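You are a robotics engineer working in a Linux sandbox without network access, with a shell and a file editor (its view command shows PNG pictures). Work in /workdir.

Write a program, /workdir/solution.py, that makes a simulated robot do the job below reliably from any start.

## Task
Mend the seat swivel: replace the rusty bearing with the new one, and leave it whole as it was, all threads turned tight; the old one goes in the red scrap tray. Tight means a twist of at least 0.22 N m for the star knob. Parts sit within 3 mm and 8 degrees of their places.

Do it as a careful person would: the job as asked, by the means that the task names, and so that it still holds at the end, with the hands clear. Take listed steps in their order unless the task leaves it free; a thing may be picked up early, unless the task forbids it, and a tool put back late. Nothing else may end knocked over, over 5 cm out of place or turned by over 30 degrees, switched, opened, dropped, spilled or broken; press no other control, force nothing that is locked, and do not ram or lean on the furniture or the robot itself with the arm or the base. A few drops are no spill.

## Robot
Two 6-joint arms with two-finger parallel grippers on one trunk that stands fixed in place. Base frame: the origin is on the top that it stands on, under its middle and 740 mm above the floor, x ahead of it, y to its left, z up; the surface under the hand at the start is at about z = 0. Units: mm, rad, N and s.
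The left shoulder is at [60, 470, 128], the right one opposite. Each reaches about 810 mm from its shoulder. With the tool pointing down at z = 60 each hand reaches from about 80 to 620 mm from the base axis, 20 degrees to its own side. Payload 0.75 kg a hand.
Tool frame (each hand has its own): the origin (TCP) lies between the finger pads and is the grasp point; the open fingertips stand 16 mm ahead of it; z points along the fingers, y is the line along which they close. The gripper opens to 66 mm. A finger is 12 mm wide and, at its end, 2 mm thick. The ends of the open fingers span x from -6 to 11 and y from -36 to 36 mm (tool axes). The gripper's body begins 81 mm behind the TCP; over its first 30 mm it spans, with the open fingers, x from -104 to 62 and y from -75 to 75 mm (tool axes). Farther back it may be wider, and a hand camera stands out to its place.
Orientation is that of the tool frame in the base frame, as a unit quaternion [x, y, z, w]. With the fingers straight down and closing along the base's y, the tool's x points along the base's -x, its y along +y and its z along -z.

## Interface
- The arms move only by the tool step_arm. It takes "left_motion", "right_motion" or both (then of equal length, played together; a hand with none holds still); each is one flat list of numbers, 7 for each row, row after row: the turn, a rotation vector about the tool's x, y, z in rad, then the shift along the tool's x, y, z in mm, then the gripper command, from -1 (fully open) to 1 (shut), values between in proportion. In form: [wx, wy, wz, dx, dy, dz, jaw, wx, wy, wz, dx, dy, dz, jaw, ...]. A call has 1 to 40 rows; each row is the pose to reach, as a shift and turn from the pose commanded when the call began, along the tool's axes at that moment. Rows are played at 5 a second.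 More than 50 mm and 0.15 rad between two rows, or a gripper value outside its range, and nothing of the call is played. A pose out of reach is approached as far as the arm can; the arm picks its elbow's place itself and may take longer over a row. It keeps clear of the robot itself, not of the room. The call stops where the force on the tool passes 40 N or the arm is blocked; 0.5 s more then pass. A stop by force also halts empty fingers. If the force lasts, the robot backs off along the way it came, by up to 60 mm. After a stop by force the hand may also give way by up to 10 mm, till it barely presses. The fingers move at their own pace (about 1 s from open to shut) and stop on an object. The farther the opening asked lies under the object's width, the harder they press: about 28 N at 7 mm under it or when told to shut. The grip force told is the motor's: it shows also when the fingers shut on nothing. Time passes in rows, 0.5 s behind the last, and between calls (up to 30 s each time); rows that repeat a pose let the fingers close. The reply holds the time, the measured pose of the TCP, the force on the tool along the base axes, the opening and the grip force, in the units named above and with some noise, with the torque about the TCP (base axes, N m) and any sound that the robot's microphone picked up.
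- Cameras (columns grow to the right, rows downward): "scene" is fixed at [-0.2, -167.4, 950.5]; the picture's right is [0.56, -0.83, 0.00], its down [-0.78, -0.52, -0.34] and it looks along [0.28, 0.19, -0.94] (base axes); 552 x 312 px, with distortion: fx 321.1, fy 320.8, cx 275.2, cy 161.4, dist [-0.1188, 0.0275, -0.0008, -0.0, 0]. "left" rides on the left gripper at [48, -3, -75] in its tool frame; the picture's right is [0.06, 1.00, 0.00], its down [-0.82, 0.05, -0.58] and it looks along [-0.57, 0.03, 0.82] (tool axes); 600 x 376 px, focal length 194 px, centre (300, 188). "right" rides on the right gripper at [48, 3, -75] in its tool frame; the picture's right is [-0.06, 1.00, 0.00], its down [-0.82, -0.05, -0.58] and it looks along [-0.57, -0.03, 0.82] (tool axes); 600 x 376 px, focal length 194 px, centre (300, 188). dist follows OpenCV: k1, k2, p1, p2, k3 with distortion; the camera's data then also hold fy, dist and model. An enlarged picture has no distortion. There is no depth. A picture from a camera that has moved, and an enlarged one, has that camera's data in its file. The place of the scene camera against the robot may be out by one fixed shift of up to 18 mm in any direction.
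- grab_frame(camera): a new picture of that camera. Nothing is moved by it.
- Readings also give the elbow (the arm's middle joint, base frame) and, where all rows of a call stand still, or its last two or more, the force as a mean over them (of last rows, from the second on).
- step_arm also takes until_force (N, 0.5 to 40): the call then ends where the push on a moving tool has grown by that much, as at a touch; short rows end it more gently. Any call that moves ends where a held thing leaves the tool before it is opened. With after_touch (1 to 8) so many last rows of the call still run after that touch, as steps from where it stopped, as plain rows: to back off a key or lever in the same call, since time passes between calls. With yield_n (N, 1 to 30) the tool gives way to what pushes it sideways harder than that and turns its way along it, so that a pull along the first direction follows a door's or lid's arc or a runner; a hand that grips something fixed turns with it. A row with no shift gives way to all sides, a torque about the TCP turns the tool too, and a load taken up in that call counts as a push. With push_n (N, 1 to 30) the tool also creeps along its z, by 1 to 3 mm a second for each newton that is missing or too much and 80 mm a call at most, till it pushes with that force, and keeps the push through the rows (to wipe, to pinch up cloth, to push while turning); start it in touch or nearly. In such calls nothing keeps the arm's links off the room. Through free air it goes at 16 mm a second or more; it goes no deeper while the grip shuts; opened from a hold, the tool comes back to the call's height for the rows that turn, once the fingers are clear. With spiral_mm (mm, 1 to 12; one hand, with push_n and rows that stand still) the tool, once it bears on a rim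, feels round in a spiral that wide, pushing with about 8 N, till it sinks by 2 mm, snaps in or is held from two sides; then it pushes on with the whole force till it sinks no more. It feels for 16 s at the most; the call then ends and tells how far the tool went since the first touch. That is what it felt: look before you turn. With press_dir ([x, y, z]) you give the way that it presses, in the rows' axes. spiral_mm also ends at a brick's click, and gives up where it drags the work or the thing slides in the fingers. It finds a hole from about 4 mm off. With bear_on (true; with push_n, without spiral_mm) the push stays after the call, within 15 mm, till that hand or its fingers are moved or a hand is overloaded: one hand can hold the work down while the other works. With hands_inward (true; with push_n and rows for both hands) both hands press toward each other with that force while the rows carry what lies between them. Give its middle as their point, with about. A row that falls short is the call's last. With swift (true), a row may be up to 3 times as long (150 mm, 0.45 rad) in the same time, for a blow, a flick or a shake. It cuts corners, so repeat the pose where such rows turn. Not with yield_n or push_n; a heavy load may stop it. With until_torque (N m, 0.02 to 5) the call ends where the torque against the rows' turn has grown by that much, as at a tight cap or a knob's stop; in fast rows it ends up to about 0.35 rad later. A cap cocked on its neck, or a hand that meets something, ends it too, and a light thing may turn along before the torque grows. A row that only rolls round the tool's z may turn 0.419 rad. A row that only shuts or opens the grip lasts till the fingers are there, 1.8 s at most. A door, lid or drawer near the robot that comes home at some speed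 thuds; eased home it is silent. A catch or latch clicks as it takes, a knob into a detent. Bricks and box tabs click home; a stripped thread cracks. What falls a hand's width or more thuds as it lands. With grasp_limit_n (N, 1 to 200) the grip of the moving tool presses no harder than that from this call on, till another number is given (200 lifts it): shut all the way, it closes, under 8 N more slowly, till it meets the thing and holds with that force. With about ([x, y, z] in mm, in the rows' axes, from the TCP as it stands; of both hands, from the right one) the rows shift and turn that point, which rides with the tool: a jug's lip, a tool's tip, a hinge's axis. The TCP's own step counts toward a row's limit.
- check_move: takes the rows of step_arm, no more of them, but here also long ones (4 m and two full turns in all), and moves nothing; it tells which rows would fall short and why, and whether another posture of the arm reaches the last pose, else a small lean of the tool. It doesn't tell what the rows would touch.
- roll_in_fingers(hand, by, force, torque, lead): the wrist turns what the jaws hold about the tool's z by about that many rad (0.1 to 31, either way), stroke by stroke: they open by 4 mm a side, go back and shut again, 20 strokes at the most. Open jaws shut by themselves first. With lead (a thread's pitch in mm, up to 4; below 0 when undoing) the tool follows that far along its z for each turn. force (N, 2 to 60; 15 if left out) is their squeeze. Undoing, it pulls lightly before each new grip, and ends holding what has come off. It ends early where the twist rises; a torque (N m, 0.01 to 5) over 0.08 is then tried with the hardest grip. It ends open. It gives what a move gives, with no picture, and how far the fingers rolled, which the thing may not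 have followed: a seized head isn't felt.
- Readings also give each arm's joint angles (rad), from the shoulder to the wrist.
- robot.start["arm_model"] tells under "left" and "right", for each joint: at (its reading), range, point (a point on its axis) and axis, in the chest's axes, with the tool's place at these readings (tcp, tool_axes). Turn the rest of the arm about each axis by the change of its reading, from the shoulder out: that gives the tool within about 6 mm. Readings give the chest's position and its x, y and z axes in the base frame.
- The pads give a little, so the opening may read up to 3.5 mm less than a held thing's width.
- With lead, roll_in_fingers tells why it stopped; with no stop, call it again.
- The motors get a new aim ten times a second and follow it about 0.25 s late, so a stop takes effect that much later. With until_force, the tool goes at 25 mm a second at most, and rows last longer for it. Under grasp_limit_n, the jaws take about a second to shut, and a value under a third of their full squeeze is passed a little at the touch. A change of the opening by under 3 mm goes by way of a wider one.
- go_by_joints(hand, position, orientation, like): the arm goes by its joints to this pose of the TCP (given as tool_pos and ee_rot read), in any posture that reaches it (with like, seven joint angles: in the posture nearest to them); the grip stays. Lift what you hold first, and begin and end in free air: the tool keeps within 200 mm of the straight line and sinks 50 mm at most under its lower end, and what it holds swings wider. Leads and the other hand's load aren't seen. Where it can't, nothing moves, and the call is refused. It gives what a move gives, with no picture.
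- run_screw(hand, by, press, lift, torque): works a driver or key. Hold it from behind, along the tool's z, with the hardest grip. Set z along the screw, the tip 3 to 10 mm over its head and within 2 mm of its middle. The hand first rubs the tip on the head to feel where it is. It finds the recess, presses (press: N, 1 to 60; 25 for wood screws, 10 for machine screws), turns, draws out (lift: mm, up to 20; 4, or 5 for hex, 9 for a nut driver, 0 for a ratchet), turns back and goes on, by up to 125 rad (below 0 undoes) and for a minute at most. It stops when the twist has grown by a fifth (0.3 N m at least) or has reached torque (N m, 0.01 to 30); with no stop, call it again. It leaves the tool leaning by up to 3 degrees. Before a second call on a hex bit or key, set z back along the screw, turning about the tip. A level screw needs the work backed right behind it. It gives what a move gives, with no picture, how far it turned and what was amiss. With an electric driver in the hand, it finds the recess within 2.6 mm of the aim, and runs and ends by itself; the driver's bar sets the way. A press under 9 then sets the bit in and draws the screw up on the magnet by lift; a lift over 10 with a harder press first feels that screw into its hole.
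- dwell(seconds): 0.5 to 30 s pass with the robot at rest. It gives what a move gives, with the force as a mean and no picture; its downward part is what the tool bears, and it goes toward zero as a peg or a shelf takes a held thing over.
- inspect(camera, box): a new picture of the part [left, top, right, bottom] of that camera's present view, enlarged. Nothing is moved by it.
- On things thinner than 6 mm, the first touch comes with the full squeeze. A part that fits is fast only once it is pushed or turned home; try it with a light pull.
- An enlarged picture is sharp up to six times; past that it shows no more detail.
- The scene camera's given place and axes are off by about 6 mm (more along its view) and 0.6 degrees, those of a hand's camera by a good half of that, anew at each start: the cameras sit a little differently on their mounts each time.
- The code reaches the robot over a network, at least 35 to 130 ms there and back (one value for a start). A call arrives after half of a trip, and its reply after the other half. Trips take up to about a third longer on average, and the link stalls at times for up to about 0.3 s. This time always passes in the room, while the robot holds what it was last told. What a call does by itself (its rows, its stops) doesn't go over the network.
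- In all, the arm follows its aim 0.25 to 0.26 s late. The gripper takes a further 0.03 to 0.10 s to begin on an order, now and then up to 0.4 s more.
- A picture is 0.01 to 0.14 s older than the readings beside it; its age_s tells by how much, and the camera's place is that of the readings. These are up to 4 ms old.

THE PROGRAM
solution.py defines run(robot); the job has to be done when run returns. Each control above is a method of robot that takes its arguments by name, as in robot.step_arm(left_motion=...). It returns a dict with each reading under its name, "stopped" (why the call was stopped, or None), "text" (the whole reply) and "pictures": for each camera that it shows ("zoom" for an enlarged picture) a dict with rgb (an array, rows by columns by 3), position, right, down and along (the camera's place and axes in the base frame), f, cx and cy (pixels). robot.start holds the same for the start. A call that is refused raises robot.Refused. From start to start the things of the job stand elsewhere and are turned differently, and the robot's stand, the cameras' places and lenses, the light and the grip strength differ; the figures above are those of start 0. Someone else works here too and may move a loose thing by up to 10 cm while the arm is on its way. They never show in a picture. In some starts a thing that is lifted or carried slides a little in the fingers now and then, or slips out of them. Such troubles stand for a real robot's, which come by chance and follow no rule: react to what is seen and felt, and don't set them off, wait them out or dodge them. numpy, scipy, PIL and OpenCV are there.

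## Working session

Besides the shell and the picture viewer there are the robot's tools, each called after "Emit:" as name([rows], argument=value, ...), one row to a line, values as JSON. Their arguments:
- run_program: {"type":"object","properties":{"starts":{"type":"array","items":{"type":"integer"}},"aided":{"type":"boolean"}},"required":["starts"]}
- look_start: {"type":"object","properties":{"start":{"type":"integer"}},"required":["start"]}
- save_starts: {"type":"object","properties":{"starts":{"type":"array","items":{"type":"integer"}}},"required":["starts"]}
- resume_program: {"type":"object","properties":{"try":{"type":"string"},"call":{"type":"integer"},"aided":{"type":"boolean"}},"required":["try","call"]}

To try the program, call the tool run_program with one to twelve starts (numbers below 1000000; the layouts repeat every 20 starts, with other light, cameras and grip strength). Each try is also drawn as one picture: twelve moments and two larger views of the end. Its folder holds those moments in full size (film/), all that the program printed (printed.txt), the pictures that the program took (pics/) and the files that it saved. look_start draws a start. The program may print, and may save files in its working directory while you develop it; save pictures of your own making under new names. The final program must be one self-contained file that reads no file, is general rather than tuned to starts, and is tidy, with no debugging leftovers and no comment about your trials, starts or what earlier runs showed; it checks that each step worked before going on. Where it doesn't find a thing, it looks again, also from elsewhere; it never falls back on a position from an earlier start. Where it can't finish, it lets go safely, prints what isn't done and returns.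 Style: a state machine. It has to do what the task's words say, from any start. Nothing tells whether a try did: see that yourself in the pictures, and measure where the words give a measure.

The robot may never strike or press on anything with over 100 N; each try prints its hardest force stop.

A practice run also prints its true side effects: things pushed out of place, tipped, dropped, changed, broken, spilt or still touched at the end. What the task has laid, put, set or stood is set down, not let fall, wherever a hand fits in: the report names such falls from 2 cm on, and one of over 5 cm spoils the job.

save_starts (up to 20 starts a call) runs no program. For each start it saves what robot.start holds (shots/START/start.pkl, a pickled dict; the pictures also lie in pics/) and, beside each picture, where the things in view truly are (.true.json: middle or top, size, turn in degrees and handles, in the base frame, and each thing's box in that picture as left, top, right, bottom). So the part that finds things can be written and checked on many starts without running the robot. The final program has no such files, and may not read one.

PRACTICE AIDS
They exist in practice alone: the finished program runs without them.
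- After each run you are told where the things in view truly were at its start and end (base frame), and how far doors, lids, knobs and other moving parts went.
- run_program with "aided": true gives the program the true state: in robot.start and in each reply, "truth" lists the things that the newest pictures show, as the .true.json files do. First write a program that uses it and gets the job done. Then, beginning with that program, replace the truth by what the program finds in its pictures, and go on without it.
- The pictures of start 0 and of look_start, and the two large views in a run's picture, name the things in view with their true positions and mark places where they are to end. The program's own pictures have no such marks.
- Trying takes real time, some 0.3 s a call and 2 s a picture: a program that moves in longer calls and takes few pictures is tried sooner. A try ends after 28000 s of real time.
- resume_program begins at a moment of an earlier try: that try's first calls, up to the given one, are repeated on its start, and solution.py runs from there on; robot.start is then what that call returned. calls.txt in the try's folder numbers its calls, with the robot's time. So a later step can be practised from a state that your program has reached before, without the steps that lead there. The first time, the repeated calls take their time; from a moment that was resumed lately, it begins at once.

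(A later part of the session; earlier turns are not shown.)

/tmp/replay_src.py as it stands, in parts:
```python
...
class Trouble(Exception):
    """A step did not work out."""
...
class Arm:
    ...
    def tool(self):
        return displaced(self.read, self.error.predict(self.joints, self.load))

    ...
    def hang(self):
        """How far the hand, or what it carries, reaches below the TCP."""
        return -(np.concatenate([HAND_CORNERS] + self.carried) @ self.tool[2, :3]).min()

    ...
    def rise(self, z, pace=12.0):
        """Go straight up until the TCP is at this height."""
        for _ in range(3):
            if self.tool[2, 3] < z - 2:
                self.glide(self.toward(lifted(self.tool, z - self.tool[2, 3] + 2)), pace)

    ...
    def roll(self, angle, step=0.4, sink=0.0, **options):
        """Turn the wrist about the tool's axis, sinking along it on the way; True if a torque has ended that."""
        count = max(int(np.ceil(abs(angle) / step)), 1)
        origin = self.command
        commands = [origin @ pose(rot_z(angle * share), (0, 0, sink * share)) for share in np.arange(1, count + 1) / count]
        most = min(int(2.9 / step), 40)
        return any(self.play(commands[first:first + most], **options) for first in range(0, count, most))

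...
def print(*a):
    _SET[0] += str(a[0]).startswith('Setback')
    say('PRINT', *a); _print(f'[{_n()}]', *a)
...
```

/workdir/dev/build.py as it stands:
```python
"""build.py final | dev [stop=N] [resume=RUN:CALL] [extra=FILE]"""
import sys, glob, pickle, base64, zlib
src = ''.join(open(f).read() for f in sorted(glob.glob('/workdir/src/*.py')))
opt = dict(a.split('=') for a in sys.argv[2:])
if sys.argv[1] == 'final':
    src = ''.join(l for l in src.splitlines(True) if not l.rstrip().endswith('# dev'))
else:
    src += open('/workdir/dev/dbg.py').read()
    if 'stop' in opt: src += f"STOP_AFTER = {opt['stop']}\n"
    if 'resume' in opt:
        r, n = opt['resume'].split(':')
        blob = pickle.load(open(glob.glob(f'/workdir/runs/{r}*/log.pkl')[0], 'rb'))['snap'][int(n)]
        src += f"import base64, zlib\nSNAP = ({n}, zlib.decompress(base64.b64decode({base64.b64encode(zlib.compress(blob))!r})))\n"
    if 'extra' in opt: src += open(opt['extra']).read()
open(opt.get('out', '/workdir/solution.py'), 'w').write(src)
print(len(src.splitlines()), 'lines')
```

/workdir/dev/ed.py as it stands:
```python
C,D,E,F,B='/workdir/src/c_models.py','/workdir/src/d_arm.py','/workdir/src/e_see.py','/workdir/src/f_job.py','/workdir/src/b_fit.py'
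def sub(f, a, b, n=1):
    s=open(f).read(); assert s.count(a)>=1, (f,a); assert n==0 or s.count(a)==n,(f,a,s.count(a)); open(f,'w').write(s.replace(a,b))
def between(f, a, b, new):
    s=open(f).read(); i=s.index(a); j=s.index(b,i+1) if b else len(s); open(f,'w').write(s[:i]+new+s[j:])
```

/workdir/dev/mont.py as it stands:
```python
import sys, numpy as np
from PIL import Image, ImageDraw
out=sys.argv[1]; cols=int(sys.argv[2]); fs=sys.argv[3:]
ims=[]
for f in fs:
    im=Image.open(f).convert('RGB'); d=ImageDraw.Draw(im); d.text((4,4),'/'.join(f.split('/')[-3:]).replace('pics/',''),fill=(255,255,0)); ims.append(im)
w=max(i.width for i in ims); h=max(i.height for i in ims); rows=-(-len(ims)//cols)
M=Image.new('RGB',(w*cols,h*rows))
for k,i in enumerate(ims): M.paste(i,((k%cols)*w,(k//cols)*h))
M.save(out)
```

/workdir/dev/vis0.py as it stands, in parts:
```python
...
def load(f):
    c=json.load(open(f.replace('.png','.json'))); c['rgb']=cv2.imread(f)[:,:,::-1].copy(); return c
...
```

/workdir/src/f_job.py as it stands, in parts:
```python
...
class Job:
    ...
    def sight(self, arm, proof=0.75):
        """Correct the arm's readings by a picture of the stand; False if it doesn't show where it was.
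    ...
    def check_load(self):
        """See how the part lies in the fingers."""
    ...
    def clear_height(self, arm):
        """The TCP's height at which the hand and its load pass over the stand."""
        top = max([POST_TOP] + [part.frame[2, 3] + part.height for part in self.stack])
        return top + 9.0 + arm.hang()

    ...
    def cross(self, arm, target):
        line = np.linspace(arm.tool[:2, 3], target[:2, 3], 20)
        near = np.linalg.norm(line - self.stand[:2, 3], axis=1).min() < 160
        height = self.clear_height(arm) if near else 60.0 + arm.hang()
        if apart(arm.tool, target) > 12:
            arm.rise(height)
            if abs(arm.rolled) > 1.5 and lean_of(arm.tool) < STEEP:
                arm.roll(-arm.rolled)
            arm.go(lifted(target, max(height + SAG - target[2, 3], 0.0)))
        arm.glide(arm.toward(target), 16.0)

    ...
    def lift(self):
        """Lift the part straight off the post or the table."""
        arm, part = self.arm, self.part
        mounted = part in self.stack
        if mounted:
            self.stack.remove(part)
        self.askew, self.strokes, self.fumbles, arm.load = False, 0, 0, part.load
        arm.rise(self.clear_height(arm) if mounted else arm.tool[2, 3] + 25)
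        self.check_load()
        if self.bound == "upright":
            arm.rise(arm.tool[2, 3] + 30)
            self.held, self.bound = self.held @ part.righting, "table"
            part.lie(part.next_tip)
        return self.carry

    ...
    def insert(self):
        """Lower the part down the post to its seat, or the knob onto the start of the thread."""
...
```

View /workdir/runs/021_start20/film.png

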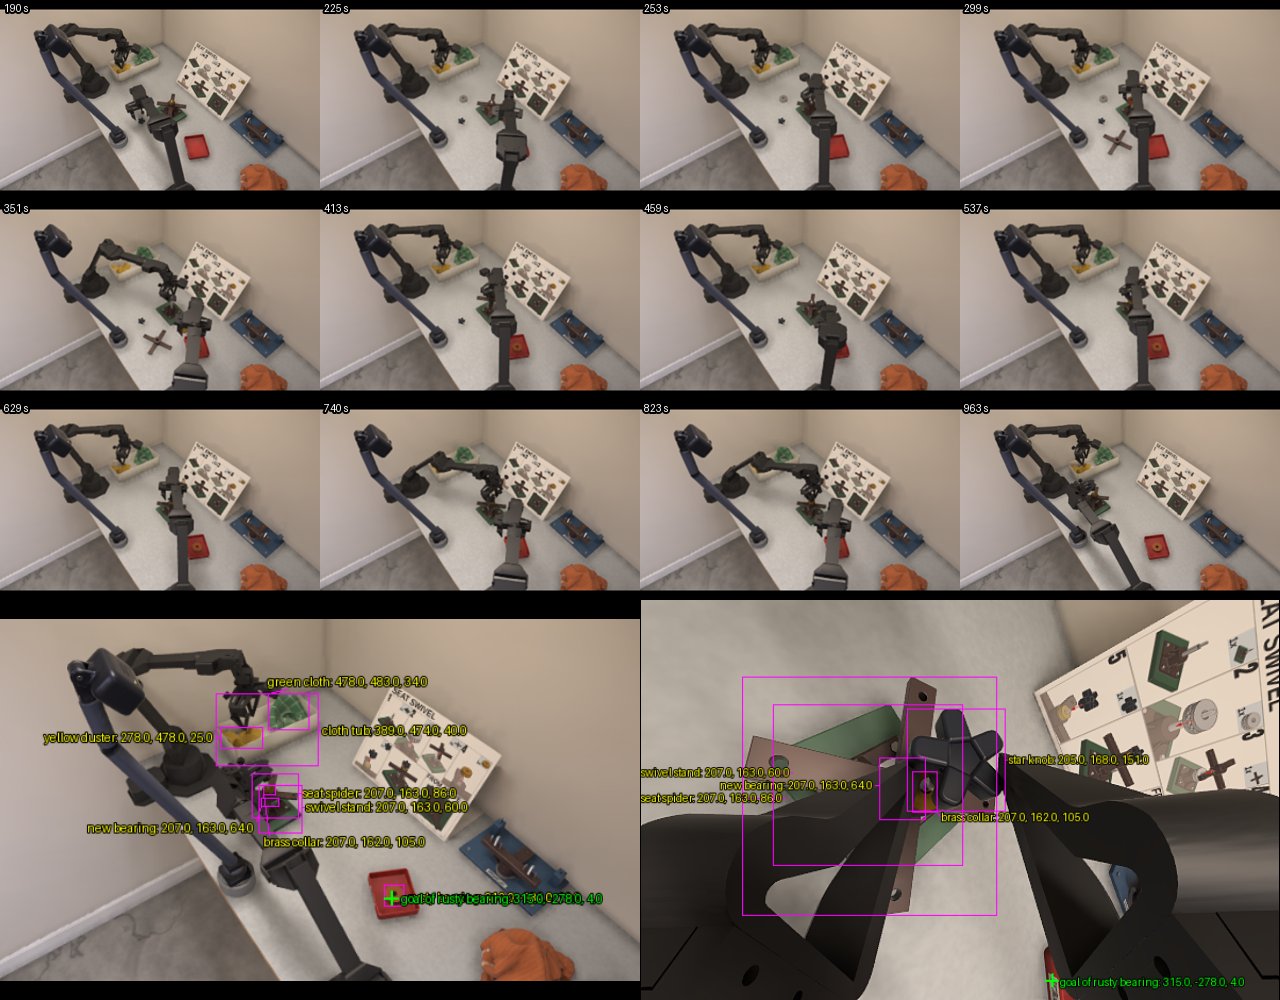

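```bash
cd /workdir && cat > /tmp/t8.py <<'EOF'
import pickle,numpy as np,sys
np.set_printoptions(precision=1,suppress=True,linewidth=200)
run,side,a,b=sys.argv[1],sys.argv[2],int(sys.argv[3]),int(sys.argv[4])
p=pickle.load(open(f'/workdir/runs/{run}/log.pkl','rb'))
for i,(nm,kw,r) in enumerate(p['log']):
    n=i+1+p['base']
    if a<=n<=b:
        m=kw.get(side+'_motion'); last=np.array(m[-7:]) if m else ''
        print(n,nm,len(m)//7 if m else '',last,'t',r['time'],'pos',np.array(r[side+'_tool_pos']),'F',np.array(r[side+'_contact_force']),'w',r[side+'_grip_width'],'J',np.round(r[side+'_joint angles'],2).tolist())
EOF
python /tmp/t8.py 021_start20 left 566 594; ls runs/021_start20/f05[789]* ; ls runs/021_start20/film
```

```text
runs/021_start20/f0578_038_stand.jpg
runs/021_start20/f0579_039_star_knob.jpg
runs/021_start20/f0588_040_star_knob.jpg
runs/021_start20/f0593_041_star_knob.jpg
runs/021_start20/f0593_042_star_knob_tip1.0.jpg
runs/021_start20/f0593_043_star_knob_tip1.6.jpg
runs/021_start20/f0593_044_star_knob_tip3.1.jpg
runs/021_start20/f0595_045_star_knob.jpg
runs/021_start20/f0595_046_star_knob_tip1.0.jpg
runs/021_start20/f0595_047_star_knob_tip1.6.jpg
runs/021_start20/f0595_048_star_knob_tip3.1.jpg
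runs/021_start20/f0596_049_star_knob.jpg
runs/021_start20/f0596_050_star_knob_tip1.0.jpg
runs/021_start20/f0596_051_star_knob_tip1.6.jpg
runs/021_start20/f0596_052_star_knob_tip3.1.jpg
runs/021_start20/f0597_053_star_knob.jpg
runs/021_start20/f0597_054_star_knob_tip1.0.jpg
runs/021_start20/f0597_055_star_knob_tip1.6.jpg
runs/021_start20/f0597_056_star_knob_tip3.1.jpg
runs/021_start20/f0598_057_star_knob.jpg
runs/021_start20/f0598_058_star_knob_tip1.0.jpg
runs/021_start20/f0598_059_star_knob_tip1.6.jpg
runs/021_start20/f0598_060_star_knob_tip3.1.jpg
runs/021_start20/f0599_061_star_knob.jpg
runs/021_start20/f0599_062_star_knob_tip1.0.jpg
runs/021_start20/f0599_063_star_knob_tip1.6.jpg
runs/021_start20/f0599_064_star_knob_tip3.1.jpg
00_190s.png
01_225s.png
02_253s.png
03_299s.png
04_351s.png
05_413s.png
06_459s.png
07_537s.png
08_629s.png
09_740s.png
10_823s.png
11_963s.pngTraceback (most recent call last):
  File "/tmp/t8.py", line 9, in <module>
    print(n,nm,len(m)//7 if m else '',last,'t',r['time'],'pos',np.array(r[side+'_tool_pos']),'F',np.array(r[side+'_contact_force']),'w',r[side+'_grip_width'],'J',np.round(r[side+'_joint angles'],2).tolist())
                                               ~^^^^^^^^
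KeyError: 'time'
```

```bash
cd /workdir && sed -i "s/if a<=n<=b:/if a<=n<=b and 'time' in r:/" /tmp/t8.py && python /tmp/t8.py 021_start20 left 500 594 | cut -c1-200; python dev/mont.py /tmp/m.png 2 runs/021_start20/f0578_038_stand.jpg runs/021_start20/f0579_039_star_knob.jpg runs/021_start20/f0588_040_star_knob.jpg runs/021_start20/f0593_041_star_knob.jpg
```

```text
501 step_arm 3 [ 0.1 -0.  -0.   5.  -1.5 17.3 -1. ] t 727.1 pos [344.4  -7.4 151.3] F [-9.9 13.9 -5.6] w 65.7 J [1.0, 0.81, 0.0, 0.56, 0.11, 1.76, -1.79]
502 step_arm 7 [ 0.   0.   0.   1.  -0.3  9.9 -1. ] t 729.0 pos [345.8  -7.7 132.8] F [  8.7 -14.    3.9] w 65.7 J [0.99, 0.82, 0.0, 0.61, 0.11, 1.72, -1.8]
503 step_arm 7 [-0.   0.  -0.   0.2 -0.4 -6.  -1. ] t 731.0 pos [345.6  -7.2 132.7] F [ 13.  -19.4   3.3] w 65.7 J [0.99, 0.82, 0.0, 0.62, 0.11, 1.71, -1.79]
504 step_arm 7 [-0.   0.  -0.   0.2  0.1 -6.  -1. ] t 733.0 pos [346.5  -6.9 138.8] F [ 12.7 -19.5   4.2] w 65.7 J [0.99, 0.81, 0.0, 0.61, 0.11, 1.71, -1.79]
505 step_arm 2 [0. 0. 0. 0. 0. 0. 1.] t 734.9 pos [346.3  -6.6 139. ] F [-8.5 11.4 -9.2] w 39.6 J [0.99, 0.8, 0.0, 0.63, 0.11, 1.7, -1.79]
506 step_arm 7 [ 0.   0.  -2.7  0.   0.  -0.5  1. ] t 737.0 pos [344.   -6.9 139.8] F [ 3.  -6.8  0. ] w 39.6 J [0.99, 0.8, 0.0, 0.62, 0.12, 1.71, 0.88]
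507 step_arm 5 [ 0.   0.  -1.9  0.  -0.  -0.4  1. ] t 738.5 pos [345.3  -8.6 140.4] F [-0.1 -1.  -4. ] w 39.6 J [0.99, 0.8, 0.0, 0.62, 0.11, 1.7, 2.78]
508 step_arm 2 [ 0.  0.  0.  0.  0.  0. -1.] t 739.9 pos [345.9  -7.4 140.7] F [ 0.5 -0.9 -4.3] w 65.7 J [0.99, 0.8, 0.0, 0.62, 0.11, 1.71, 2.8]
509 step_arm 7 [ 0.   0.   2.7  0.   0.   0.  -1. ] t 741.9 pos [346.3  -5.9 141.7] F [-2.   2.7 -4.6] w 65.7 J [0.99, 0.8, 0.0, 0.62, 0.11, 1.71, 0.09]
510 step_arm 6 [ 0.   0.   2.3  0.   0.   0.  -1. ] t 743.6 pos [346.7  -6.7 144. ] F [  9.2 -15.5   3.7] w 65.7 J [0.99, 0.8, 0.0, 0.62, 0.11, 1.71, -2.24]
513 step_arm 7 [ 0.  -0.   0.   0.6  0.5  3.  -1. ] t 746.4 pos [347.   -7.  136.9] F [ 13.4 -19.1   4.1] w 65.7 J [0.99, 0.82, 0.0, 0.6, 0.11, 1.72, -2.26]
514 step_arm 7 [-0.   0.  -0.  -0.2  0.7 -3.3 -1. ] t 748.4 pos [346.8  -7.7 141. ] F [ 12.7 -19.1   3.2] w 65.7 J [0.99, 0.82, 0.0, 0.59, 0.12, 1.73, -2.26]
515 step_arm 2 [0. 0. 0. 0. 0. 0. 1.] t 750.2 pos [347.   -7.7 140.1] F [ 12.6 -18.2   3.1] w 39.6 J [0.99, 0.81, 0.0, 0.6, 0.12, 1.72, -2.26]
516 step_arm 7 [ 0.   0.  -2.7  0.  -0.  -0.5  1. ] t 752.2 pos [344.2  -6.4 140.9] F [-6.8  9.3 -5.3] w 39.6 J [0.99, 0.81, 0.0, 0.6, 0.12, 1.73, 0.45]
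517 step_arm 6 [ 0.   0.  -2.3 -0.  -0.  -0.5  1. ] t 754.0 pos [345.9  -8.7 141.5] F [  9.8 -16.6   2.6] w 39.6 J [0.99, 0.82, 0.0, 0.59, 0.12, 1.73, 2.79]
518 step_arm 2 [ 0.  0.  0.  0.  0.  0. -1.] t 755.4 pos [346.9  -7.3 141.9] F [-0.6  0.3 -3.7] w 65.7 J [0.99, 0.82, 0.0, 0.59, 0.12, 1.73, 2.8]
519 step_arm 7 [ 0.   0.   2.7  0.   0.   0.  -1. ] t 757.3 pos [347.5  -7.4 144.7] F [-2.3  2.  -3.4] w 65.7 J [0.99, 0.81, 0.0, 0.58, 0.12, 1.73, 0.1]
520 step_arm 6 [-0.   0.   2.3  0.   0.   0.  -1. ] t 759.2 pos [347.5  -7.4 147.8] F [ 0.5 -1.9 -1.1] w 65.7 J [0.99, 0.81, 0.0, 0.57, 0.12, 1.74, -2.22]
523 step_arm 7 [ 0.  -0.   0.  -0.7 -0.3  6.2 -1. ] t 761.9 pos [347.2  -7.1 139.5] F [  9.5 -14.6   3.7] w 65.7 J [0.99, 0.82, 0.0, 0.6, 0.11, 1.72, -2.24]
524 step_arm 7 [-0.   0.  -0.  -0.7  0.6 -1.6 -1. ] t 763.9 pos [346.6  -7.2 140.2] F [ 10.5 -15.9   5. ] w 65.7 J [0.99, 0.82, 0.0, 0.6, 0.11, 1.73, -2.24]
525 step_arm 7 [-0.   0.  -0.  -0.2  0.4 -1.1 -1. ] t 765.9 pos [346.4  -7.6 138.7] F [ 12.5 -18.4   3.4] w 65.7 J [0.99, 0.82, 0.0, 0.6, 0.11, 1.72, -2.24]
526 step_arm 7 [-0.   0.   0.  -0.2  0.2 -2.4 -1. ] t 767.8 pos [346.7  -8.1 143.7] F [ 10.2 -15.7   3.6] w 65.7 J [0.99, 0.82, 0.0, 0.57, 0.11, 1.74, -2.24]
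527 step_arm 7 [ 0.  -0.   0.  -0.2 -0.6  1.6 -1. ] t 769.8 pos [346.   -7.6 138.3] F [ 13.4 -20.1   3.9] w 65.7 J [0.99, 0.82, 0.0, 0.6, 0.11, 1.72, -2.24]
528 step_arm 7 [-0.   0.  -0.   0.1  0.2 -2.7 -1. ] t 771.8 pos [345.9  -7.4 142. ] F [ 4.3 -6.  -2. ] w 65.7 J [0.99, 0.81, 0.0, 0.6, 0.11, 1.72, -2.24]
529 step_arm 2 [0. 0. 0. 0. 0. 0. 1.] t 773.7 pos [346.7  -7.3 141.6] F [-2.5  3.7 -4.6] w 39.6 J [0.99, 0.8, 0.0, 0.61, 0.11, 1.71, -2.24]
530 step_arm 7 [ 0.  -0.  -2.7  0.   0.  -0.5  1. ] t 775.6 pos [344.1  -6.7 142.4] F [  7.6 -10.9   1.8] w 39.6 J [0.99, 0.81, 0.0, 0.6, 0.12, 1.73, 0.46]
531 step_arm 6 [ 0.   0.  -2.3  0.   0.  -0.5  1. ] t 777.4 pos [345.4  -8.7 143.1] F [  7.9 -13.3   0.9] w 39.6 J [0.99, 0.8, 0.0, 0.61, 0.11, 1.71, 2.79]
532 step_arm 2 [ 0.  0.  0.  0.  0.  0. -1.] t 778.8 pos [345.3  -8.6 143.4] F [  8.  -11.3   0.6] w 65.7 J [0.99, 0.8, 0.0, 0.61, 0.11, 1.71, 2.8]
533 step_arm 7 [-0.  -0.   2.7  0.   0.   0.  -1. ] t 780.7 pos [345.   -7.8 149.5] F [ 3.6 -3.7  0.5] w 65.7 J [0.99, 0.8, 0.0, 0.59, 0.11, 1.73, 0.1]
534 step_arm 6 [-0.   0.   2.3  0.   0.   0.  -1. ] t 782.5 pos [345.1  -8.1 145.3] F [ 10.3 -16.    4. ] w 65.7 J [0.99, 0.8, 0.0, 0.6, 0.11, 1.72, -2.22]
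537 step_arm 7 [ 0.  -0.   0.   1.9 -1.1  1.9 -1. ] t 785.3 pos [346.7  -7.7 142.9] F [ 11.6 -16.5   3.9] w 65.7 J [0.99, 0.82, 0.0, 0.57, 0.12, 1.74, -2.26]
538 step_arm 2 [0. 0. 0. 0. 0. 0. 1.] t 786.7 pos [347.   -7.5 143. ] F [ 2.2 -3.6  0.1] w 39.6 J [0.99, 0.82, 0.0, 0.57, 0.12, 1.74, -2.26]
539 step_arm 7 [ 0.  -0.  -2.7  0.  -0.  -0.5  1. ] t 788.7 pos [344.3  -6.5 143.6] F [-4.3  5.5 -3.2] w 39.6 J [0.99, 0.81, 0.0, 0.59, 0.12, 1.74, 0.45]
540 step_arm 6 [ 0.   0.  -2.3  0.  -0.  -0.5  1. ] t 790.4 pos [345.9  -8.5 144.3] F [ 10.8 -18.4   3.2] w 39.6 J [0.99, 0.82, 0.0, 0.57, 0.12, 1.74, 2.79]
541 step_arm 2 [ 0.  0.  0.  0.  0.  0. -1.] t 791.8 pos [347.   -7.2 141.6] F [ 11.4 -15.8   3.4] w 65.7 J [0.99, 0.82, 0.0, 0.58, 0.12, 1.73, 2.8]
542 step_arm 7 [-0.  -0.   2.7  0.   0.   0.  -1. ] t 793.8 pos [346.9  -7.4 145.6] F [  9.6 -14.7   4. ] w 65.7 J [0.99, 0.82, 0.0, 0.57, 0.12, 1.74, 0.09]
543 step_arm 6 [ 0.   0.   2.3  0.   0.   0.  -1. ] t 795.5 pos [347.2  -6.8 149.1] F [ 0.   0.3 -0.9] w 65.7 J [0.99, 0.81, 0.0, 0.56, 0.12, 1.75, -2.23]
546 step_arm 7 [ 0.  -0.   0.   0.4  0.2  5.6 -1. ] t 798.3 pos [347.9  -7.8 140.5] F [  8.9 -13.2   3.6] w 65.7 J [0.99, 0.82, 0.0, 0.58, 0.12, 1.74, -2.24]
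547 step_arm 7 [-0.   0.   0.  -0.8 -0.  -2.4 -1. ] t 800.3 pos [347.6  -6.8 138.2] F [ 13.3 -19.1   5. ] w 65.7 J [0.99, 0.82, 0.0, 0.59, 0.11, 1.73, -2.25]
548 step_arm 7 [-0.   0.   0.  -0.6  0.9 -4.2 -1. ] t 802.3 pos [347.7  -7.5 141.9] F [ 13.1 -19.    3.3] w 65.7 J [0.99, 0.82, 0.0, 0.58, 0.11, 1.74, -2.25]
549 step_arm 7 [-0.  -0.  -0.  -0.5  0.1 -1.2 -1. ] t 804.2 pos [347.   -7.1 143.3] F [ 13.5 -18.8   3.6] w 65.7 J [0.99, 0.82, 0.0, 0.58, 0.11, 1.73, -2.25]
550 step_arm 2 [0. 0. 0. 0. 0. 0. 1.] t 805.6 pos [346.6  -7.1 143.6] F [-4.9  7.8 -8.6] w 39.6 J [0.99, 0.81, 0.0, 0.6, 0.11, 1.72, -2.25]
551 step_arm 7 [ 0.  -0.  -2.7  0.   0.  -0.5  1. ] t 807.6 pos [344.4  -6.7 144.4] F [  8.3 -11.4   3.1] w 39.6 J [0.99, 0.82, 0.0, 0.58, 0.12, 1.75, 0.46]
552 step_arm 6 [ 0.   0.  -2.3 -0.   0.  -0.5  1. ] t 809.3 pos [345.8  -8.4 144.8] F [ 13.6 -20.4   3. ] w 39.6 J [0.99, 0.81, 0.0, 0.59, 0.11, 1.72, 2.79]
553 step_arm 2 [ 0.  0.  0.  0.  0.  0. -1.] t 810.7 pos [345.7  -8.2 144.7] F [ 11.1 -18.3   3. ] w 65.7 J [0.99, 0.81, 0.0, 0.59, 0.11, 1.72, 2.79]
554 step_arm 7 [-0.  -0.   2.7  0.   0.   0.  -1. ] t 812.8 pos [345.5  -7.7 154.9] F [-7.8 10.  -4.1] w 65.7 J [0.99, 0.8, 0.0, 0.57, 0.11, 1.74, 0.1]
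555 step_arm 6 [-0.   0.   2.3  0.   0.   0.  -1. ] t 814.6 pos [345.6  -8.1 151.8] F [-4.1  6.9 -3.7] w 65.7 J [0.99, 0.8, 0.0, 0.58, 0.11, 1.74, -2.22]
558 step_arm 7 [ 0.  -0.   0.   1.6 -1.4  8.3 -1. ] t 817.5 pos [346.6  -7.8 142.6] F [  8.7 -13.2   4.5] w 65.7 J [0.99, 0.82, 0.0, 0.58, 0.11, 1.73, -2.24]
559 step_arm 2 [0. 0. 0. 0. 0. 0. 1.] t 819.0 pos [346.5  -7.5 146. ] F [ 5.8 -7.6  3.3] w 39.6 J [0.99, 0.81, 0.0, 0.58, 0.11, 1.74, -2.24]
560 step_arm 7 [ 0.  -0.  -2.7 -0.   0.  -0.5  1. ] t 821.0 pos [344.4  -6.6 146.2] F [-1.4  2.9  0. ] w 39.6 J [0.99, 0.81, 0.0, 0.58, 0.12, 1.75, 0.46]
561 step_arm 6 [ 0.   0.  -2.3 -0.   0.  -0.5  1. ] t 823.1 pos [345.6  -8.3 146.6] F [-1.5  0.9 -4.7] w 39.6 J [0.99, 0.81, 0.0, 0.59, 0.11, 1.73, 2.79]
562 step_arm 2 [ 0.  0.  0.  0.  0.  0. -1.] t 824.4 pos [346.2  -6.8 147.1] F [-6.7 10.3 -4.3] w 65.7 J [0.99, 0.81, 0.0, 0.59, 0.11, 1.73, 2.79]
563 step_arm 7 [-0.  -0.   2.7  0.   0.   0.  -1. ] t 826.5 pos [346.7  -6.9 148.3] F [-8.9 13.  -4.3] w 65.7 J [0.99, 0.81, 0.0, 0.58, 0.11, 1.74, 0.09]
564 step_arm 6 [-0.   0.   2.3  0.   0.   0.  -1. ] t 828.3 pos [346.5  -7.1 149.5] F [-7.9 12.5 -3.2] w 65.7 J [0.99, 0.81, 0.0, 0.58, 0.11, 1.74, -2.22]
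567 step_arm 7 [ 0.  -0.   0.   0.8 -0.1  4.  -1. ] t 831.0 pos [347.1  -7.8 141.5] F [  7.1 -11.4   3. ] w 65.7 J [0.99, 0.83, 0.0, 0.56, 0.11, 1.74, -2.25]
568 step_arm 7 [-0.   0.  -0.  -0.4 -0.1 -3.1 -1. ] t 833.0 pos [347.1  -7.5 136.3] F [ 12.6 -20.5   3.5] w 65.7 J [0.99, 0.84, 0.0, 0.55, 0.12, 1.76, -2.25]
569 step_arm 7 [-0.   0.  -0.  -0.7  0.5 -7.3 -1. ] t 835.0 pos [347.1  -7.2 144.1] F [  7.2 -11.7   0.6] w 65.7 J [0.99, 0.82, 0.0, 0.58, 0.12, 1.74, -2.25]
570 step_arm 2 [0. 0. 0. 0. 0. 0. 1.] t 836.8 pos [347.1  -7.4 145.6] F [ 1.3 -1.8  0.3] w 39.6 J [0.99, 0.81, 0.0, 0.58, 0.12, 1.74, -2.25]
571 step_arm 7 [ 0.  -0.  -2.7  0.   0.  -0.5  1. ] t 838.9 pos [344.4  -6.3 146.2] F [ 4.7 -7.  -0.3] w 39.6 J [0.99, 0.81, 0.0, 0.58, 0.12, 1.75, 0.46]
572 step_arm 6 [ 0.   0.  -2.3  0.   0.  -0.5  1. ] t 840.7 pos [345.7  -8.6 146.7] F [  8.6 -16.   -0.5] w 39.6 J [0.99, 0.81, 0.0, 0.59, 0.12, 1.73, 2.79]
573 step_arm 2 [ 0.   0.   0.   0.2  0.2 -2.5  1. ] t 841.6 pos [345.7  -8.4 146.7] F [-11.4  14.6 -16.6] w 39.6 J [0.99, 0.81, 0.0, 0.58, 0.11, 1.74, 2.8]
574 step_arm 2 [ 0.   0.   0.  -0.2 -0.2  2.5  1. ] t 842.6 pos [345.8  -8.6 146.7] F [ 11.5 -18.    4.1] w 39.6 J [0.99, 0.81, 0.0, 0.57, 0.11, 1.74, 2.8]
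575 step_arm 2 [ 0.  0.  0.  0.  0.  0. -1.] t 844.0 pos [347.3  -7.2 144.3] F [ 11.6 -19.6   3.8] w 65.7 J [0.99, 0.81, 0.0, 0.58, 0.12, 1.73, 2.8]
576 step_arm 7 [ 0.  -0.   2.7  0.   0.   0.  -1. ] t 846.0 pos [347.3  -7.1 149. ] F [-1.3  0.3 -2.5] w 65.7 J [0.99, 0.81, 0.0, 0.57, 0.12, 1.74, 0.1]
577 step_arm 6 [-0.   0.   2.3  0.   0.   0.  -1. ] t 847.8 pos [347.1  -6.9 151.9] F [ 1.  -1.8 -0.6] w 65.7 J [0.99, 0.81, 0.0, 0.56, 0.12, 1.75, -2.22]
580 step_arm 7 [ 0.  -0.   0.   0.3 -0.2  5.1 -1. ] t 850.5 pos [347.1  -7.1 148.7] F [-0.7 -0.2 -1.1] w 65.7 J [0.99, 0.81, 0.0, 0.57, 0.12, 1.74, -2.24]
581 step_arm 7 [ 0.  -0.  -0.   0.1 -0.1  1.6 -1. ] t 852.5 pos [347.4  -7.2 143. ] F [  8.4 -13.7   4.1] w 65.7 J [0.99, 0.83, 0.0, 0.55, 0.11, 1.76, -2.23]
582 step_arm 7 [-0.   0.  -0.  -0.5  0.2 -3.  -1. ] t 854.5 pos [347.8  -6.5 140.5] F [  9.6 -16.    1.5] w 65.7 J [0.99, 0.83, 0.0, 0.56, 0.11, 1.75, -2.23]
583 step_arm 7 [-0.   0.   0.  -0.9  1.  -4.9 -1. ] t 856.5 pos [347.7  -7.5 145.5] F [ 13.6 -19.5   4.7] w 65.7 J [0.99, 0.82, 0.0, 0.56, 0.11, 1.75, -2.23]
584 step_arm 2 [0. 0. 0. 0. 0. 0. 1.] t 858.4 pos [347.1  -7.2 149.5] F [-1.2  1.   1. ] w 39.6 J [0.99, 0.82, 0.0, 0.55, 0.12, 1.76, -2.23]
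585 step_arm 7 [ 0.  -0.  -2.7  0.  -0.  -0.5  1. ] t 860.5 pos [344.4  -6.5 149.9] F [  8.2 -13.7   5.8] w 39.6 J [0.99, 0.81, 0.0, 0.56, 0.12, 1.76, 0.47]
586 step_arm 6 [ 0.   0.  -2.3 -0.  -0.  -0.5  1. ] t 862.3 pos [345.7  -7.8 158.3] F [-8.  11.6 -3.4] w 39.6 J [0.99, 0.81, 0.0, 0.55, 0.12, 1.75, 2.8]
587 step_arm 2 [ 0.   0.   0.   0.2  0.2 -2.5  1. ] t 863.3 pos [345.4  -7.5 161.9] F [-9.3 13.1 -5.9] w 39.6 J [0.99, 0.8, 0.0, 0.54, 0.12, 1.76, 2.8]
589 step_arm 7 [-0.  -0.   2.8  0.   0.   0.   1. ] t 865.5 pos [346.2  -7.4 156.7] F [-0.7  2.2 -1.2] w 39.6 J [0.99, 0.81, 0.0, 0.54, 0.12, 1.76, 0.01]
590 step_arm 20 [  0.    0.    0.1 138.1 -25.5 -11.6   1. ] t 870.2 pos [256.   99.6 153.2] F [  5.8  -8.6 -15.6] w 39.6 J [1.03, 0.23, 0.0, 1.52, 0.11, 1.41, -0.12]
591 step_arm 20 [  0.    0.    0.1 133.5 -44.3  -9.    1. ] t 873.9 pos [184.9 174.4 176.1] F [-3.6  5.4 -2. ] w 0.0 J [1.1, -0.12, 0.0, 1.88, 0.11, 1.36, -0.17]
592 step_arm 2 [ 0.  0.  0.  0.  0.  0. -1.] t 875.7 pos [185.9 173.4 176. ] F [-2.6  4.  -1.4] w 65.7 J [1.1, -0.12, 0.0, 1.88, 0.11, 1.36, -0.17]
```

View /tmp/m.png

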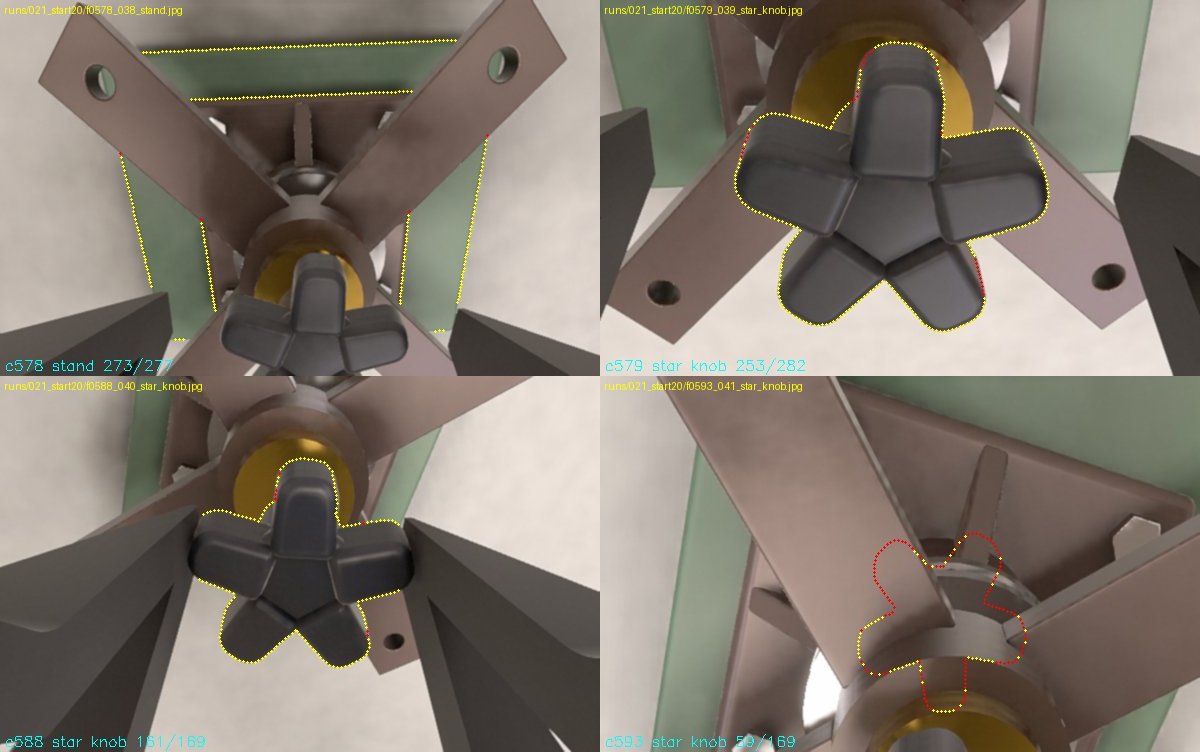

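```bash
cd /workdir && python - <<'EOF'
import sys; sys.path.insert(0,'dev')
from ed import *
sub(F,"return top + 9.0 + arm.hang()","return top + (15.0 if arm.carried else 11.0) + arm.hang()")
sub(F,"""                arm.roll(-arm.rolled)
""","""                arm.roll(-arm.rolled)
                arm.rise(height)
""")
sub(F,"""        arm.rise(self.clear_height(arm) if mounted else arm.tool[2, 3] + 25)
        self.check_load()
""","""        arm.rise(self.clear_height(arm) if mounted else arm.tool[2, 3] + 25)
        self.check_load()
        if mounted and not self.sight(arm, 0.6):
            raise Trouble("the stand is not where it was")
""")
EOF
cat >> /tmp/x_tip.py <<'EOF'
def HOOK(job, name): return job.choose
EOF
python dev/build.py dev stop=4 resume=016_start20:364 extra=/tmp/x_tip.py
```

```text
1815 lines
```

Emit:
resume_program(try="016_start20", call=364)

```text
start 20: the program ran to its end; ended at 729 s after 125 calls; force stops 0; side effects: none; picture: runs/022_start20/film.png
truly, at the start (base frame, mm): new bearing middle [274.0, 179.0, 8.0], turned -180.0 degrees; seat spider middle [349.0, -11.0, 86.0], turned -90.0 degrees; brass collar middle [349.0, -11.0, 105.0], turned -90.0 degrees; star knob middle [349.0, -12.0, 121.0], turned -90.0 degrees; rusty bearing middle [349.0, -11.0, 64.0], turned -90.0 degrees; scrap top [315.0, -278.0, 4.0], turned -117.0 degrees; swivel stand middle [349.0, -11.0, 60.0], turned -90.0 degrees; red scrap tray middle [315.0, -278.0, 15.0], turned -117.0 degrees; leaflet middle [645.0, -19.0, 133.0], turned -88.0 degrees
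truly, at the end (base frame, mm): new bearing middle [349.0, -12.0, 64.0], turned -180.0 degrees; seat spider middle [349.0, -10.0, 86.0], turned -90.0 degrees; brass collar middle [349.0, -10.0, 105.0], turned -128.0 degrees; star knob middle [141.0, 194.0, 18.0], turned -82.0 degrees; rusty bearing middle [316.0, -282.0, 12.0], turned -141.0 degrees; scrap top [315.0, -278.0, 4.0], turned -117.0 degrees; red scrap tray middle [315.0, -278.0, 15.0], turned -117.0 degrees; swivel stand middle [349.0, -11.0, 60.0], turned -90.0 degrees; yellow duster middle [278.0, 478.0, 25.0], its own corners [[383.0, 517.0, 5.0], [330.0, 433.0, 29.0], [223.0, 416.0, 39.0], [223.0, 545.0, 61.0]], 21% lying open; cloth tub middle [389.0, 474.0, 40.0], turned -90.0 degrees; orange t-shirt middle [407.0, -629.0, 44.0], its own corners (two of the hem, then the upper outer ends) [[414.0, -723.0, 3.0], [388.0, -618.0, 2.0], [533.0, -709.0, 12.0], [347.0, -697.0, 1.0]], the middle of its top edge [438.0, -519.0, 4.0], 12% lying open
[484] Setback: row 1 steps farther than a row can; nothing moved
[485] Setback: the arm was stopped
[486] Setback: the arm was stopped
[487] Setback: the arm was stopped
[488] Setback: the arm was stopped
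[488] real 232 cpu 78 sim 729.1 pics 25
```

```bash
cd /workdir && grep -v "  lower\|sight\|see stand" runs/022_start20/say.txt | cut -c1-250 | head -230
```

```text
[364] STATE choose star knob post right t 0
[364] plan star knob table strain -0.1 left (np.float64(0.0), np.float64(0.23))
[364] STATE approach star knob table left t 0
[370]   see star knob 205/209=0.98 z 4.3 tint [-0.   -0.07] off [0.74 2.54 3.96] [ 0.7  -0.17  0.04]
[372]   see star knob 199/209=0.95 z 3.7 tint [ 0.01 -0.07] off [-0.2  -0.48 -0.65] [ 0.46 -0.26 -0.  ]
[372] STATE grasp star knob table left t 500.0
[374] settle 1 [-0.19  0.18  0.35] [-0.56 -0.52 -0.98] push 4.4
[375] shut star knob 39.6 [ 0.44 -0.18 -1.12]
[375] STATE lift star knob table left t 505.8
[378]   see star knob 161/165=0.98 z 30.7 tint [ 0.04 -0.06] off [ 0.35 -0.55 -0.45] [ 0.32  0.24 -0.3 ]
[378] STATE carry star knob table left t 508.5
[378] aim star knob table 0.0 [140. 190.   0.]
[382]   see star knob 163/166=0.98 z 90.5 tint [ 0.02 -0.04] off [-0.02  0.06  0.08] [ 0.04 -0.03  0.05]
[382] STATE lay star knob table left t 513.6
[388]   eased 6.5 [0.2 1.3 8.5] 25.3
[392]   see star knob 197/204=0.97 z 4.1 tint [ 0.01 -0.06] off [-0.36  0.74  1.04] [ 0.19 -0.15  0.09]
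[392] STATE choose star knob table left t 526.6
[392] plan star knob upright strain 32.4 left (np.float64(0.7), np.float64(1.26))
[392] STATE approach2 star knob upright left t 526.6
[394]   see star knob 205/210=0.98 z 4.0 tint [-0.01 -0.09] off [ 1.71 -1.4  -0.15] [0.2  0.01 0.72]
[396]   see star knob 183/205=0.89 z 3.3 tint [ 0.   -0.06] off [ 0.42 -0.94 -0.71] [ 0.1  -0.59  0.91]
[396]   see star knob tip1.0 88/213=0.41 z -0.9 tint [ 0.01 -0.05] off [-6.57 -2.79 -0.86] [-0.88 -1.34 15.84]
[396]   see star knob tip1.6 127/282=0.45 z 1.7 tint [ 0.01 -0.06] off [-5.45  0.98  1.65] [  1.73   1.47 -90.26]
[396]   see star knob tip3.1 115/248=0.46 z -1.3 tint [ 0.01 -0.05] off [14.53  6.1  -1.29] [  -0.35    7.1  -147.24]
[396] STATE grasp star knob upright left t 533.0
[398] settle 1 [-0.12  0.11 -0.04] [ 0.56 -0.68 -0.05] push 4.9
[399] shut star knob 39.6 [ 0.63  0.89 -0.58]
[399] STATE lift star knob upright left t 543.6
[402]   see star knob 150/153=0.98 z 30.0 tint [-0.   -0.04] off [ 0.85 -0.93 -0.37] [ 0.06 -0.87  0.85]
[403] STATE carry star knob table left t 548.1
[403] aim star knob table 25.2 [150. 180.   0.]
[406]   see star knob tip1.6 151/153=0.99 z 90.2 tint [-0.01 -0.04] off [-0.05  0.01 -0.01] [0.03 0.02 0.  ]
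[406] STATE lay star knob table left t 552.7
[413]   eased 15.6 [ 2.6 -1.4  6.8] 27.5
[417]   see star knob 92/227=0.41 z -9.3 tint [-0.   -0.04] off [ -3.7   -1.07 -14.64] [0.26 0.53 9.52]
[417]   see star knob tip1.0 105/218=0.48 z 1.0 tint [ 0.   -0.03] off [-3.14  0.49  1.02] [ 3.18 -2.95 10.39]
[417]   see star knob tip1.6 183/203=0.90 z 6.0 tint [-0.01 -0.07] off [-0.24  0.63  5.98] [-1.23  0.28  0.37]
[417]   see star knob tip3.1 150/348=0.43 z 0.1 tint [-0.   -0.04] off [-7.92  3.57  0.07] [  6.81   7.64 119.37]
[417] STATE choose star knob table left t 566.2
[417] TIPPED star knob 1.5707963267948966
[417] STATE choose star knob table left t 566.2
[417] plan star knob upright strain 57.3 left (np.float64(0.7), np.float64(1.61))
[417] STATE approach2 star knob upright left t 566.2
[421]   see star knob 90/194=0.46 z 9.9 tint [-0.01 -0.1 ] off [-3.78  1.6   3.94] [-0.3   0.16 35.87]
[421]   see star knob tip1.0 87/167=0.52 z 5.9 tint [-0.02 -0.1 ] off [0.61 1.21 5.88] [0.05 0.5  0.36]
[421]   see star knob tip1.6 184/184=1.00 z 3.9 tint [-0.02 -0.09] off [1.49 1.07 3.86] [-0.18 -0.44  0.79]
[423]   see star knob 69/170=0.41 z 6.5 tint [-0.02 -0.1 ] off [-0.6  -0.23  2.6 ] [  0.21   0.21 -34.69]
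[423]   see star knob tip1.0 107/225=0.48 z 4.7 tint [-0.02 -0.09] off [-1.34 -2.24  4.69] [  4.09   5.41 177.88]
[423]   see star knob tip1.6 190/193=0.98 z 3.8 tint [-0.02 -0.09] off [ 0.08 -0.7   3.84] [-0.27 -0.5   0.45]
[423] STATE grasp star knob upright left t 584.1
[426] settle 2 [-0.19 -0.18  0.2 ] [ 0.54  0.45 -0.67] push 5.4
[427] shut star knob 39.6 [-0.22 -0.13 -1.73]
[427] STATE lift star knob upright left t 594.6
[430]   see star knob tip1.6 174/175=0.99 z 30.1 tint [ 0.01 -0.03] off [-0.49  0.02  0.1 ] [-0.13 -0.16  0.08]
[431] STATE carry star knob table left t 599.0
[431] aim star knob table 27.2 [114. 180.   0.]
[434]   see star knob tip3.1 281/297=0.95 z 92.1 tint [-0.02 -0.08] off [-0.03  0.01  0.05] [ 0.27  0.25 -0.09]
[434] STATE lay star knob table left t 603.6
[442]   eased 15.1 [-1.6 -0.4  9.8] 18.4
[446]   see star knob 168/202=0.83 z -4.8 tint [ 0.   -0.06] off [ -4.38   0.53 -13.14] [-0.01 -0.49 35.95]
[446]   see star knob tip1.0 99/186=0.53 z -3.8 tint [ 0.   -0.05] off [-6.48  1.07 -3.81] [ -2.79  -2.79 -35.56]
[446]   see star knob tip1.6 118/228=0.52 z -1.0 tint [ 0.   -0.05] off [-1.18 -0.06 -1.01] [  1.42  -0.36 -76.3 ]
[446]   see star knob tip3.1 280/314=0.89 z 7.9 tint [-0.   -0.06] off [-3.29 -3.36  7.95] [ -0.71   0.48 -72.01]
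[446] STATE choose star knob table left t 618.8
[446] TIPPED star knob 3.141592653589793
[446] STATE choose star knob table left t 618.8
[446] plan star knob upright strain 246.6 left (np.float64(0.25), np.float64(0.34))
[446] plan star knob table strain 10.1 left (np.float64(0.0), np.float64(0.34))
[446] STATE approach star knob table left t 618.8
[448]   see star knob 175/205=0.85 z -7.0 tint [ 0.01 -0.02] off [ -6.76   1.41 -14.93] [ 0.11  0.53 36.58]
[448]   see star knob tip1.0 125/191=0.65 z -4.2 tint [ 0.01 -0.02] off [-5.4   1.98 -4.2 ] [  -5.62    2.5  -178.44]
[448]   see star knob tip1.6 78/187=0.42 z 0.5 tint [ 0.01 -0.01] off [-9.98  3.4   0.53] [   4.5    -0.22 -120.66]
[448]   see star knob tip3.1 289/312=0.93 z 5.8 tint [ 0.01 -0.02] off [-5.4  -2.39  5.83] [ -0.03  -0.21 -71.45]
[448] STATE choose star knob table left t 628.8
[448] plan star knob upright strain 113.7 left (np.float64(0.25), np.float64(2.24))
[448] plan star knob table strain 8.7 left (np.float64(0.0), np.float64(-0.89))
[448] STATE approach star knob table left t 628.8
[450]   see star knob 184/213=0.86 z -7.3 tint [ 0.01 -0.03] off [ -4.63   1.42 -13.14] [ -0.1   -0.02 -35.97]
[450]   see star knob tip1.0 124/199=0.62 z -5.1 tint [ 0.01 -0.03] off [-3.22  2.21 -5.15] [  -5.05    4.16 -177.66]
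[450]   see star knob tip1.6 80/177=0.45 z -5.0 tint [ 0.01 -0.04] off [-6.26  0.47 -5.04] [  -2.41   -2.37 -165.15]
[450]   see star knob tip3.1 298/325=0.92 z 5.5 tint [ 0.01 -0.03] off [-3.45  5.26  5.52] [-0.19 -0.59 72.04]
[450] STATE choose star knob table left t 639.3
[450] plan star knob upright strain 249.7 left (np.float64(0.25), np.float64(0.35))
[450] plan star knob table strain 6.5 left (np.float64(0.0), np.float64(0.35))
[450] STATE approach star knob table left t 639.3
[452]   see star knob 179/208=0.86 z -7.4 tint [ 0.01 -0.02] off [ -5.4   -0.99 -12.88] [ -0.09   0.2  -36.15]
[452]   see star knob tip1.0 120/196=0.61 z -6.0 tint [ 0.01 -0.02] off [-3.79 -0.5  -6.04] [  -7.03    2.62 -179.  ]
[452]   see star knob tip1.6 77/175=0.44 z -6.0 tint [ 0.01 -0.01] off [-8.68 -1.17 -6.05] [  0.01  -2.75 -59.07]
[452]   see star knob tip3.1 294/318=0.92 z 5.5 tint [ 0.01 -0.02] off [-1.43 -1.    5.49] [-0.09 -0.25 -0.17]
[454]   see star knob 169/211=0.80 z -8.0 tint [ 0.01 -0.04] off [ -3.18  -0.34 -13.53] [-0.04  0.01 36.2 ]
[454]   see star knob tip1.0 101/200=0.51 z -7.5 tint [ 0.01 -0.04] off [-1.45 -0.23 -7.55] [  4.2    1.98 173.17]
[454]   see star knob tip1.6 82/173=0.47 z -5.9 tint [ 0.02 -0.03] off [-5.33 -0.51 -5.92] [  -7.06   -2.46 -102.93]
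[454]   see star knob tip3.1 297/322=0.92 z 4.5 tint [ 0.02 -0.04] off [-6.44 -2.69  4.53] [   0.43   -0.22 -143.82]
[454] STATE choose star knob table left t 655.8
[454] plan star knob upright strain 20.0 left (np.float64(0.87), np.float64(1.01))
[454] STATE approach star knob upright left t 655.8
[459]   see star knob 137/187=0.73 z -7.8 tint [-0.02 -0.08] off [ -7.34   1.31 -12.29] [  0.62   0.72 -34.97]
[459]   see star knob tip1.0 85/212=0.40 z -1.5 tint [-0.04 -0.12] off [-3.3   5.71 -1.48] [  0.35   1.89 -60.17]
[459]   see star knob tip1.6 135/281=0.48 z -1.6 tint [-0.04 -0.14] off [ 3.77  3.29 -1.58] [  4.8    2.21 -80.09]
[459]   see star knob tip3.1 260/277=0.94 z 4.2 tint [-0.02 -0.08] off [-3.63  1.14  4.16] [0.42 1.6  0.8 ]
[461]   see star knob 82/189=0.43 z 3.0 tint [ 0.02 -0.05] off [-3.05 12.43 -1.18] [  0.9   -0.24 -30.54]
[461]   see star knob tip1.0 75/199=0.38 z 0.3 tint [-0.01 -0.09] off [3.13 4.58 0.33] [  2.48  -0.17 -66.35]
[461]   see star knob tip1.6 130/259=0.50 z 3.4 tint [ 0.   -0.04] off [2.17 1.04 3.35] [  2.73   3.98 -80.86]
[461]   see star knob tip3.1 241/263=0.92 z 4.1 tint [-0.01 -0.04] off [-0.11  0.44  4.06] [ 0.43  1.39 -0.14]
[461] STATE grasp star knob upright left t 676.6
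[465] settle 3 [0.1  0.12 0.15] [0.23 0.66 0.48] push -3.5
[466] shut star knob 39.6 [-0.95  0.02 -0.11]
[466] STATE lift star knob upright left t 691.1
[469]   see star knob tip3.1 174/239=0.73 z 31.1 tint [ 0.01 -0.03] off [-1.4  -0.1  -0.25] [ 0.42  1.37 -1.11]
[470] STATE carry star knob table left t 695.6
[470] aim star knob table 11.1 [110. 180.   0.]
[473]   see star knob tip1.6 136/163=0.83 z 92.0 tint [-0.01 -0.08] off [-0.5   0.35  2.02] [ 0.19 -0.49  0.01]
[473] STATE lay star knob table left t 700.5
[478]   see star knob tip1.6 144/160=0.90 z 5.3 tint [-0.01 -0.08] off [ 0.3   0.14 -0.49] [ 0.52 -0.04 -0.1 ]
[479]   eased 14.9 [ 3.4  0.3 11.1] 33.6
[483]   see star knob 76/218=0.35 z -4.8 tint [-0.   -0.06] off [  0.2   -2.95 -10.32] [ -0.     0.18 -36.67]
[483]   see star knob tip1.0 91/197=0.46 z -3.9 tint [ 0.   -0.05] off [ 1.04 -2.89 -3.86] [  3.34  -3.84 105.18]
[483]   see star knob tip1.6 135/183=0.74 z 4.5 tint [-0.01 -0.08] off [ 0.97 -1.09  4.52] [-0.37 -1.56 -0.77]
[483]   see star knob tip3.1 120/300=0.40 z -9.3 tint [-0.   -0.07] off [ 7.03 -1.99 -9.33] [-0.51  4.38  4.72]
[483] STATE choose star knob table left t 712.9
[483] plan star knob upright strain 20.8 left (np.float64(0.7), np.float64(-1.55))
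[483] STATE approach star knob upright left t 712.9
[484]   >> step_arm {} None | left hand out of reach, approached as far as the arm can: row 15 (row 15: joint 6 at its end (1 is at the shoulder); short by 2.0 mm and 0.087 rad)
[484] REFUSED step_arm row 1 steps farther than a row can; nothing moved
[484] PRINT Setback: row 1 steps farther than a row can; nothing moved
[484] STATE recover star knob upright left t 723.5
[485]   >> step_arm {} stopped in row 4 (left hand): the arm was blocked (upper arm on something outside); the commanded pose is now the measured one | the left upper arm leant on something, up to 47 N | hardest press of base, trunk or arm so far: 46
[485] PRINT Setback: the arm was stopped
[485] STATE recover star knob upright left t 724.8
[486]   >> step_arm {} stopped in row 4 (left hand): the arm was blocked (upper arm on something outside); the commanded pose is now the measured one | the left upper arm leant on something, up to 51 N | hardest press of base, trunk or arm so far: 50
[486] PRINT Setback: the arm was stopped
[486] STATE recover star knob upright left t 726.2
[487]   >> step_arm {} stopped in row 5 (left hand): the arm was blocked (upper arm on something outside); the commanded pose is now the measured one | the left upper arm leant on something, up to 52 N | hardest press of base, trunk or arm so far: 52
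[487] PRINT Setback: the arm was stopped
[487] STATE recover star knob upright left t 727.6
[488]   >> step_arm {} stopped in row 5 (left hand): the arm was blocked (upper arm on something outside); the commanded pose is now the measured one | the left upper arm leant on something, up to 54 N | hardest press of base, trunk or arm so far: 53
[488] PRINT Setback: the arm was stopped
[488] STATE recover star knob upright left t 729.1
[488] END
[488] PRINT real 232 cpu 78 sim 729.1 pics 25
```

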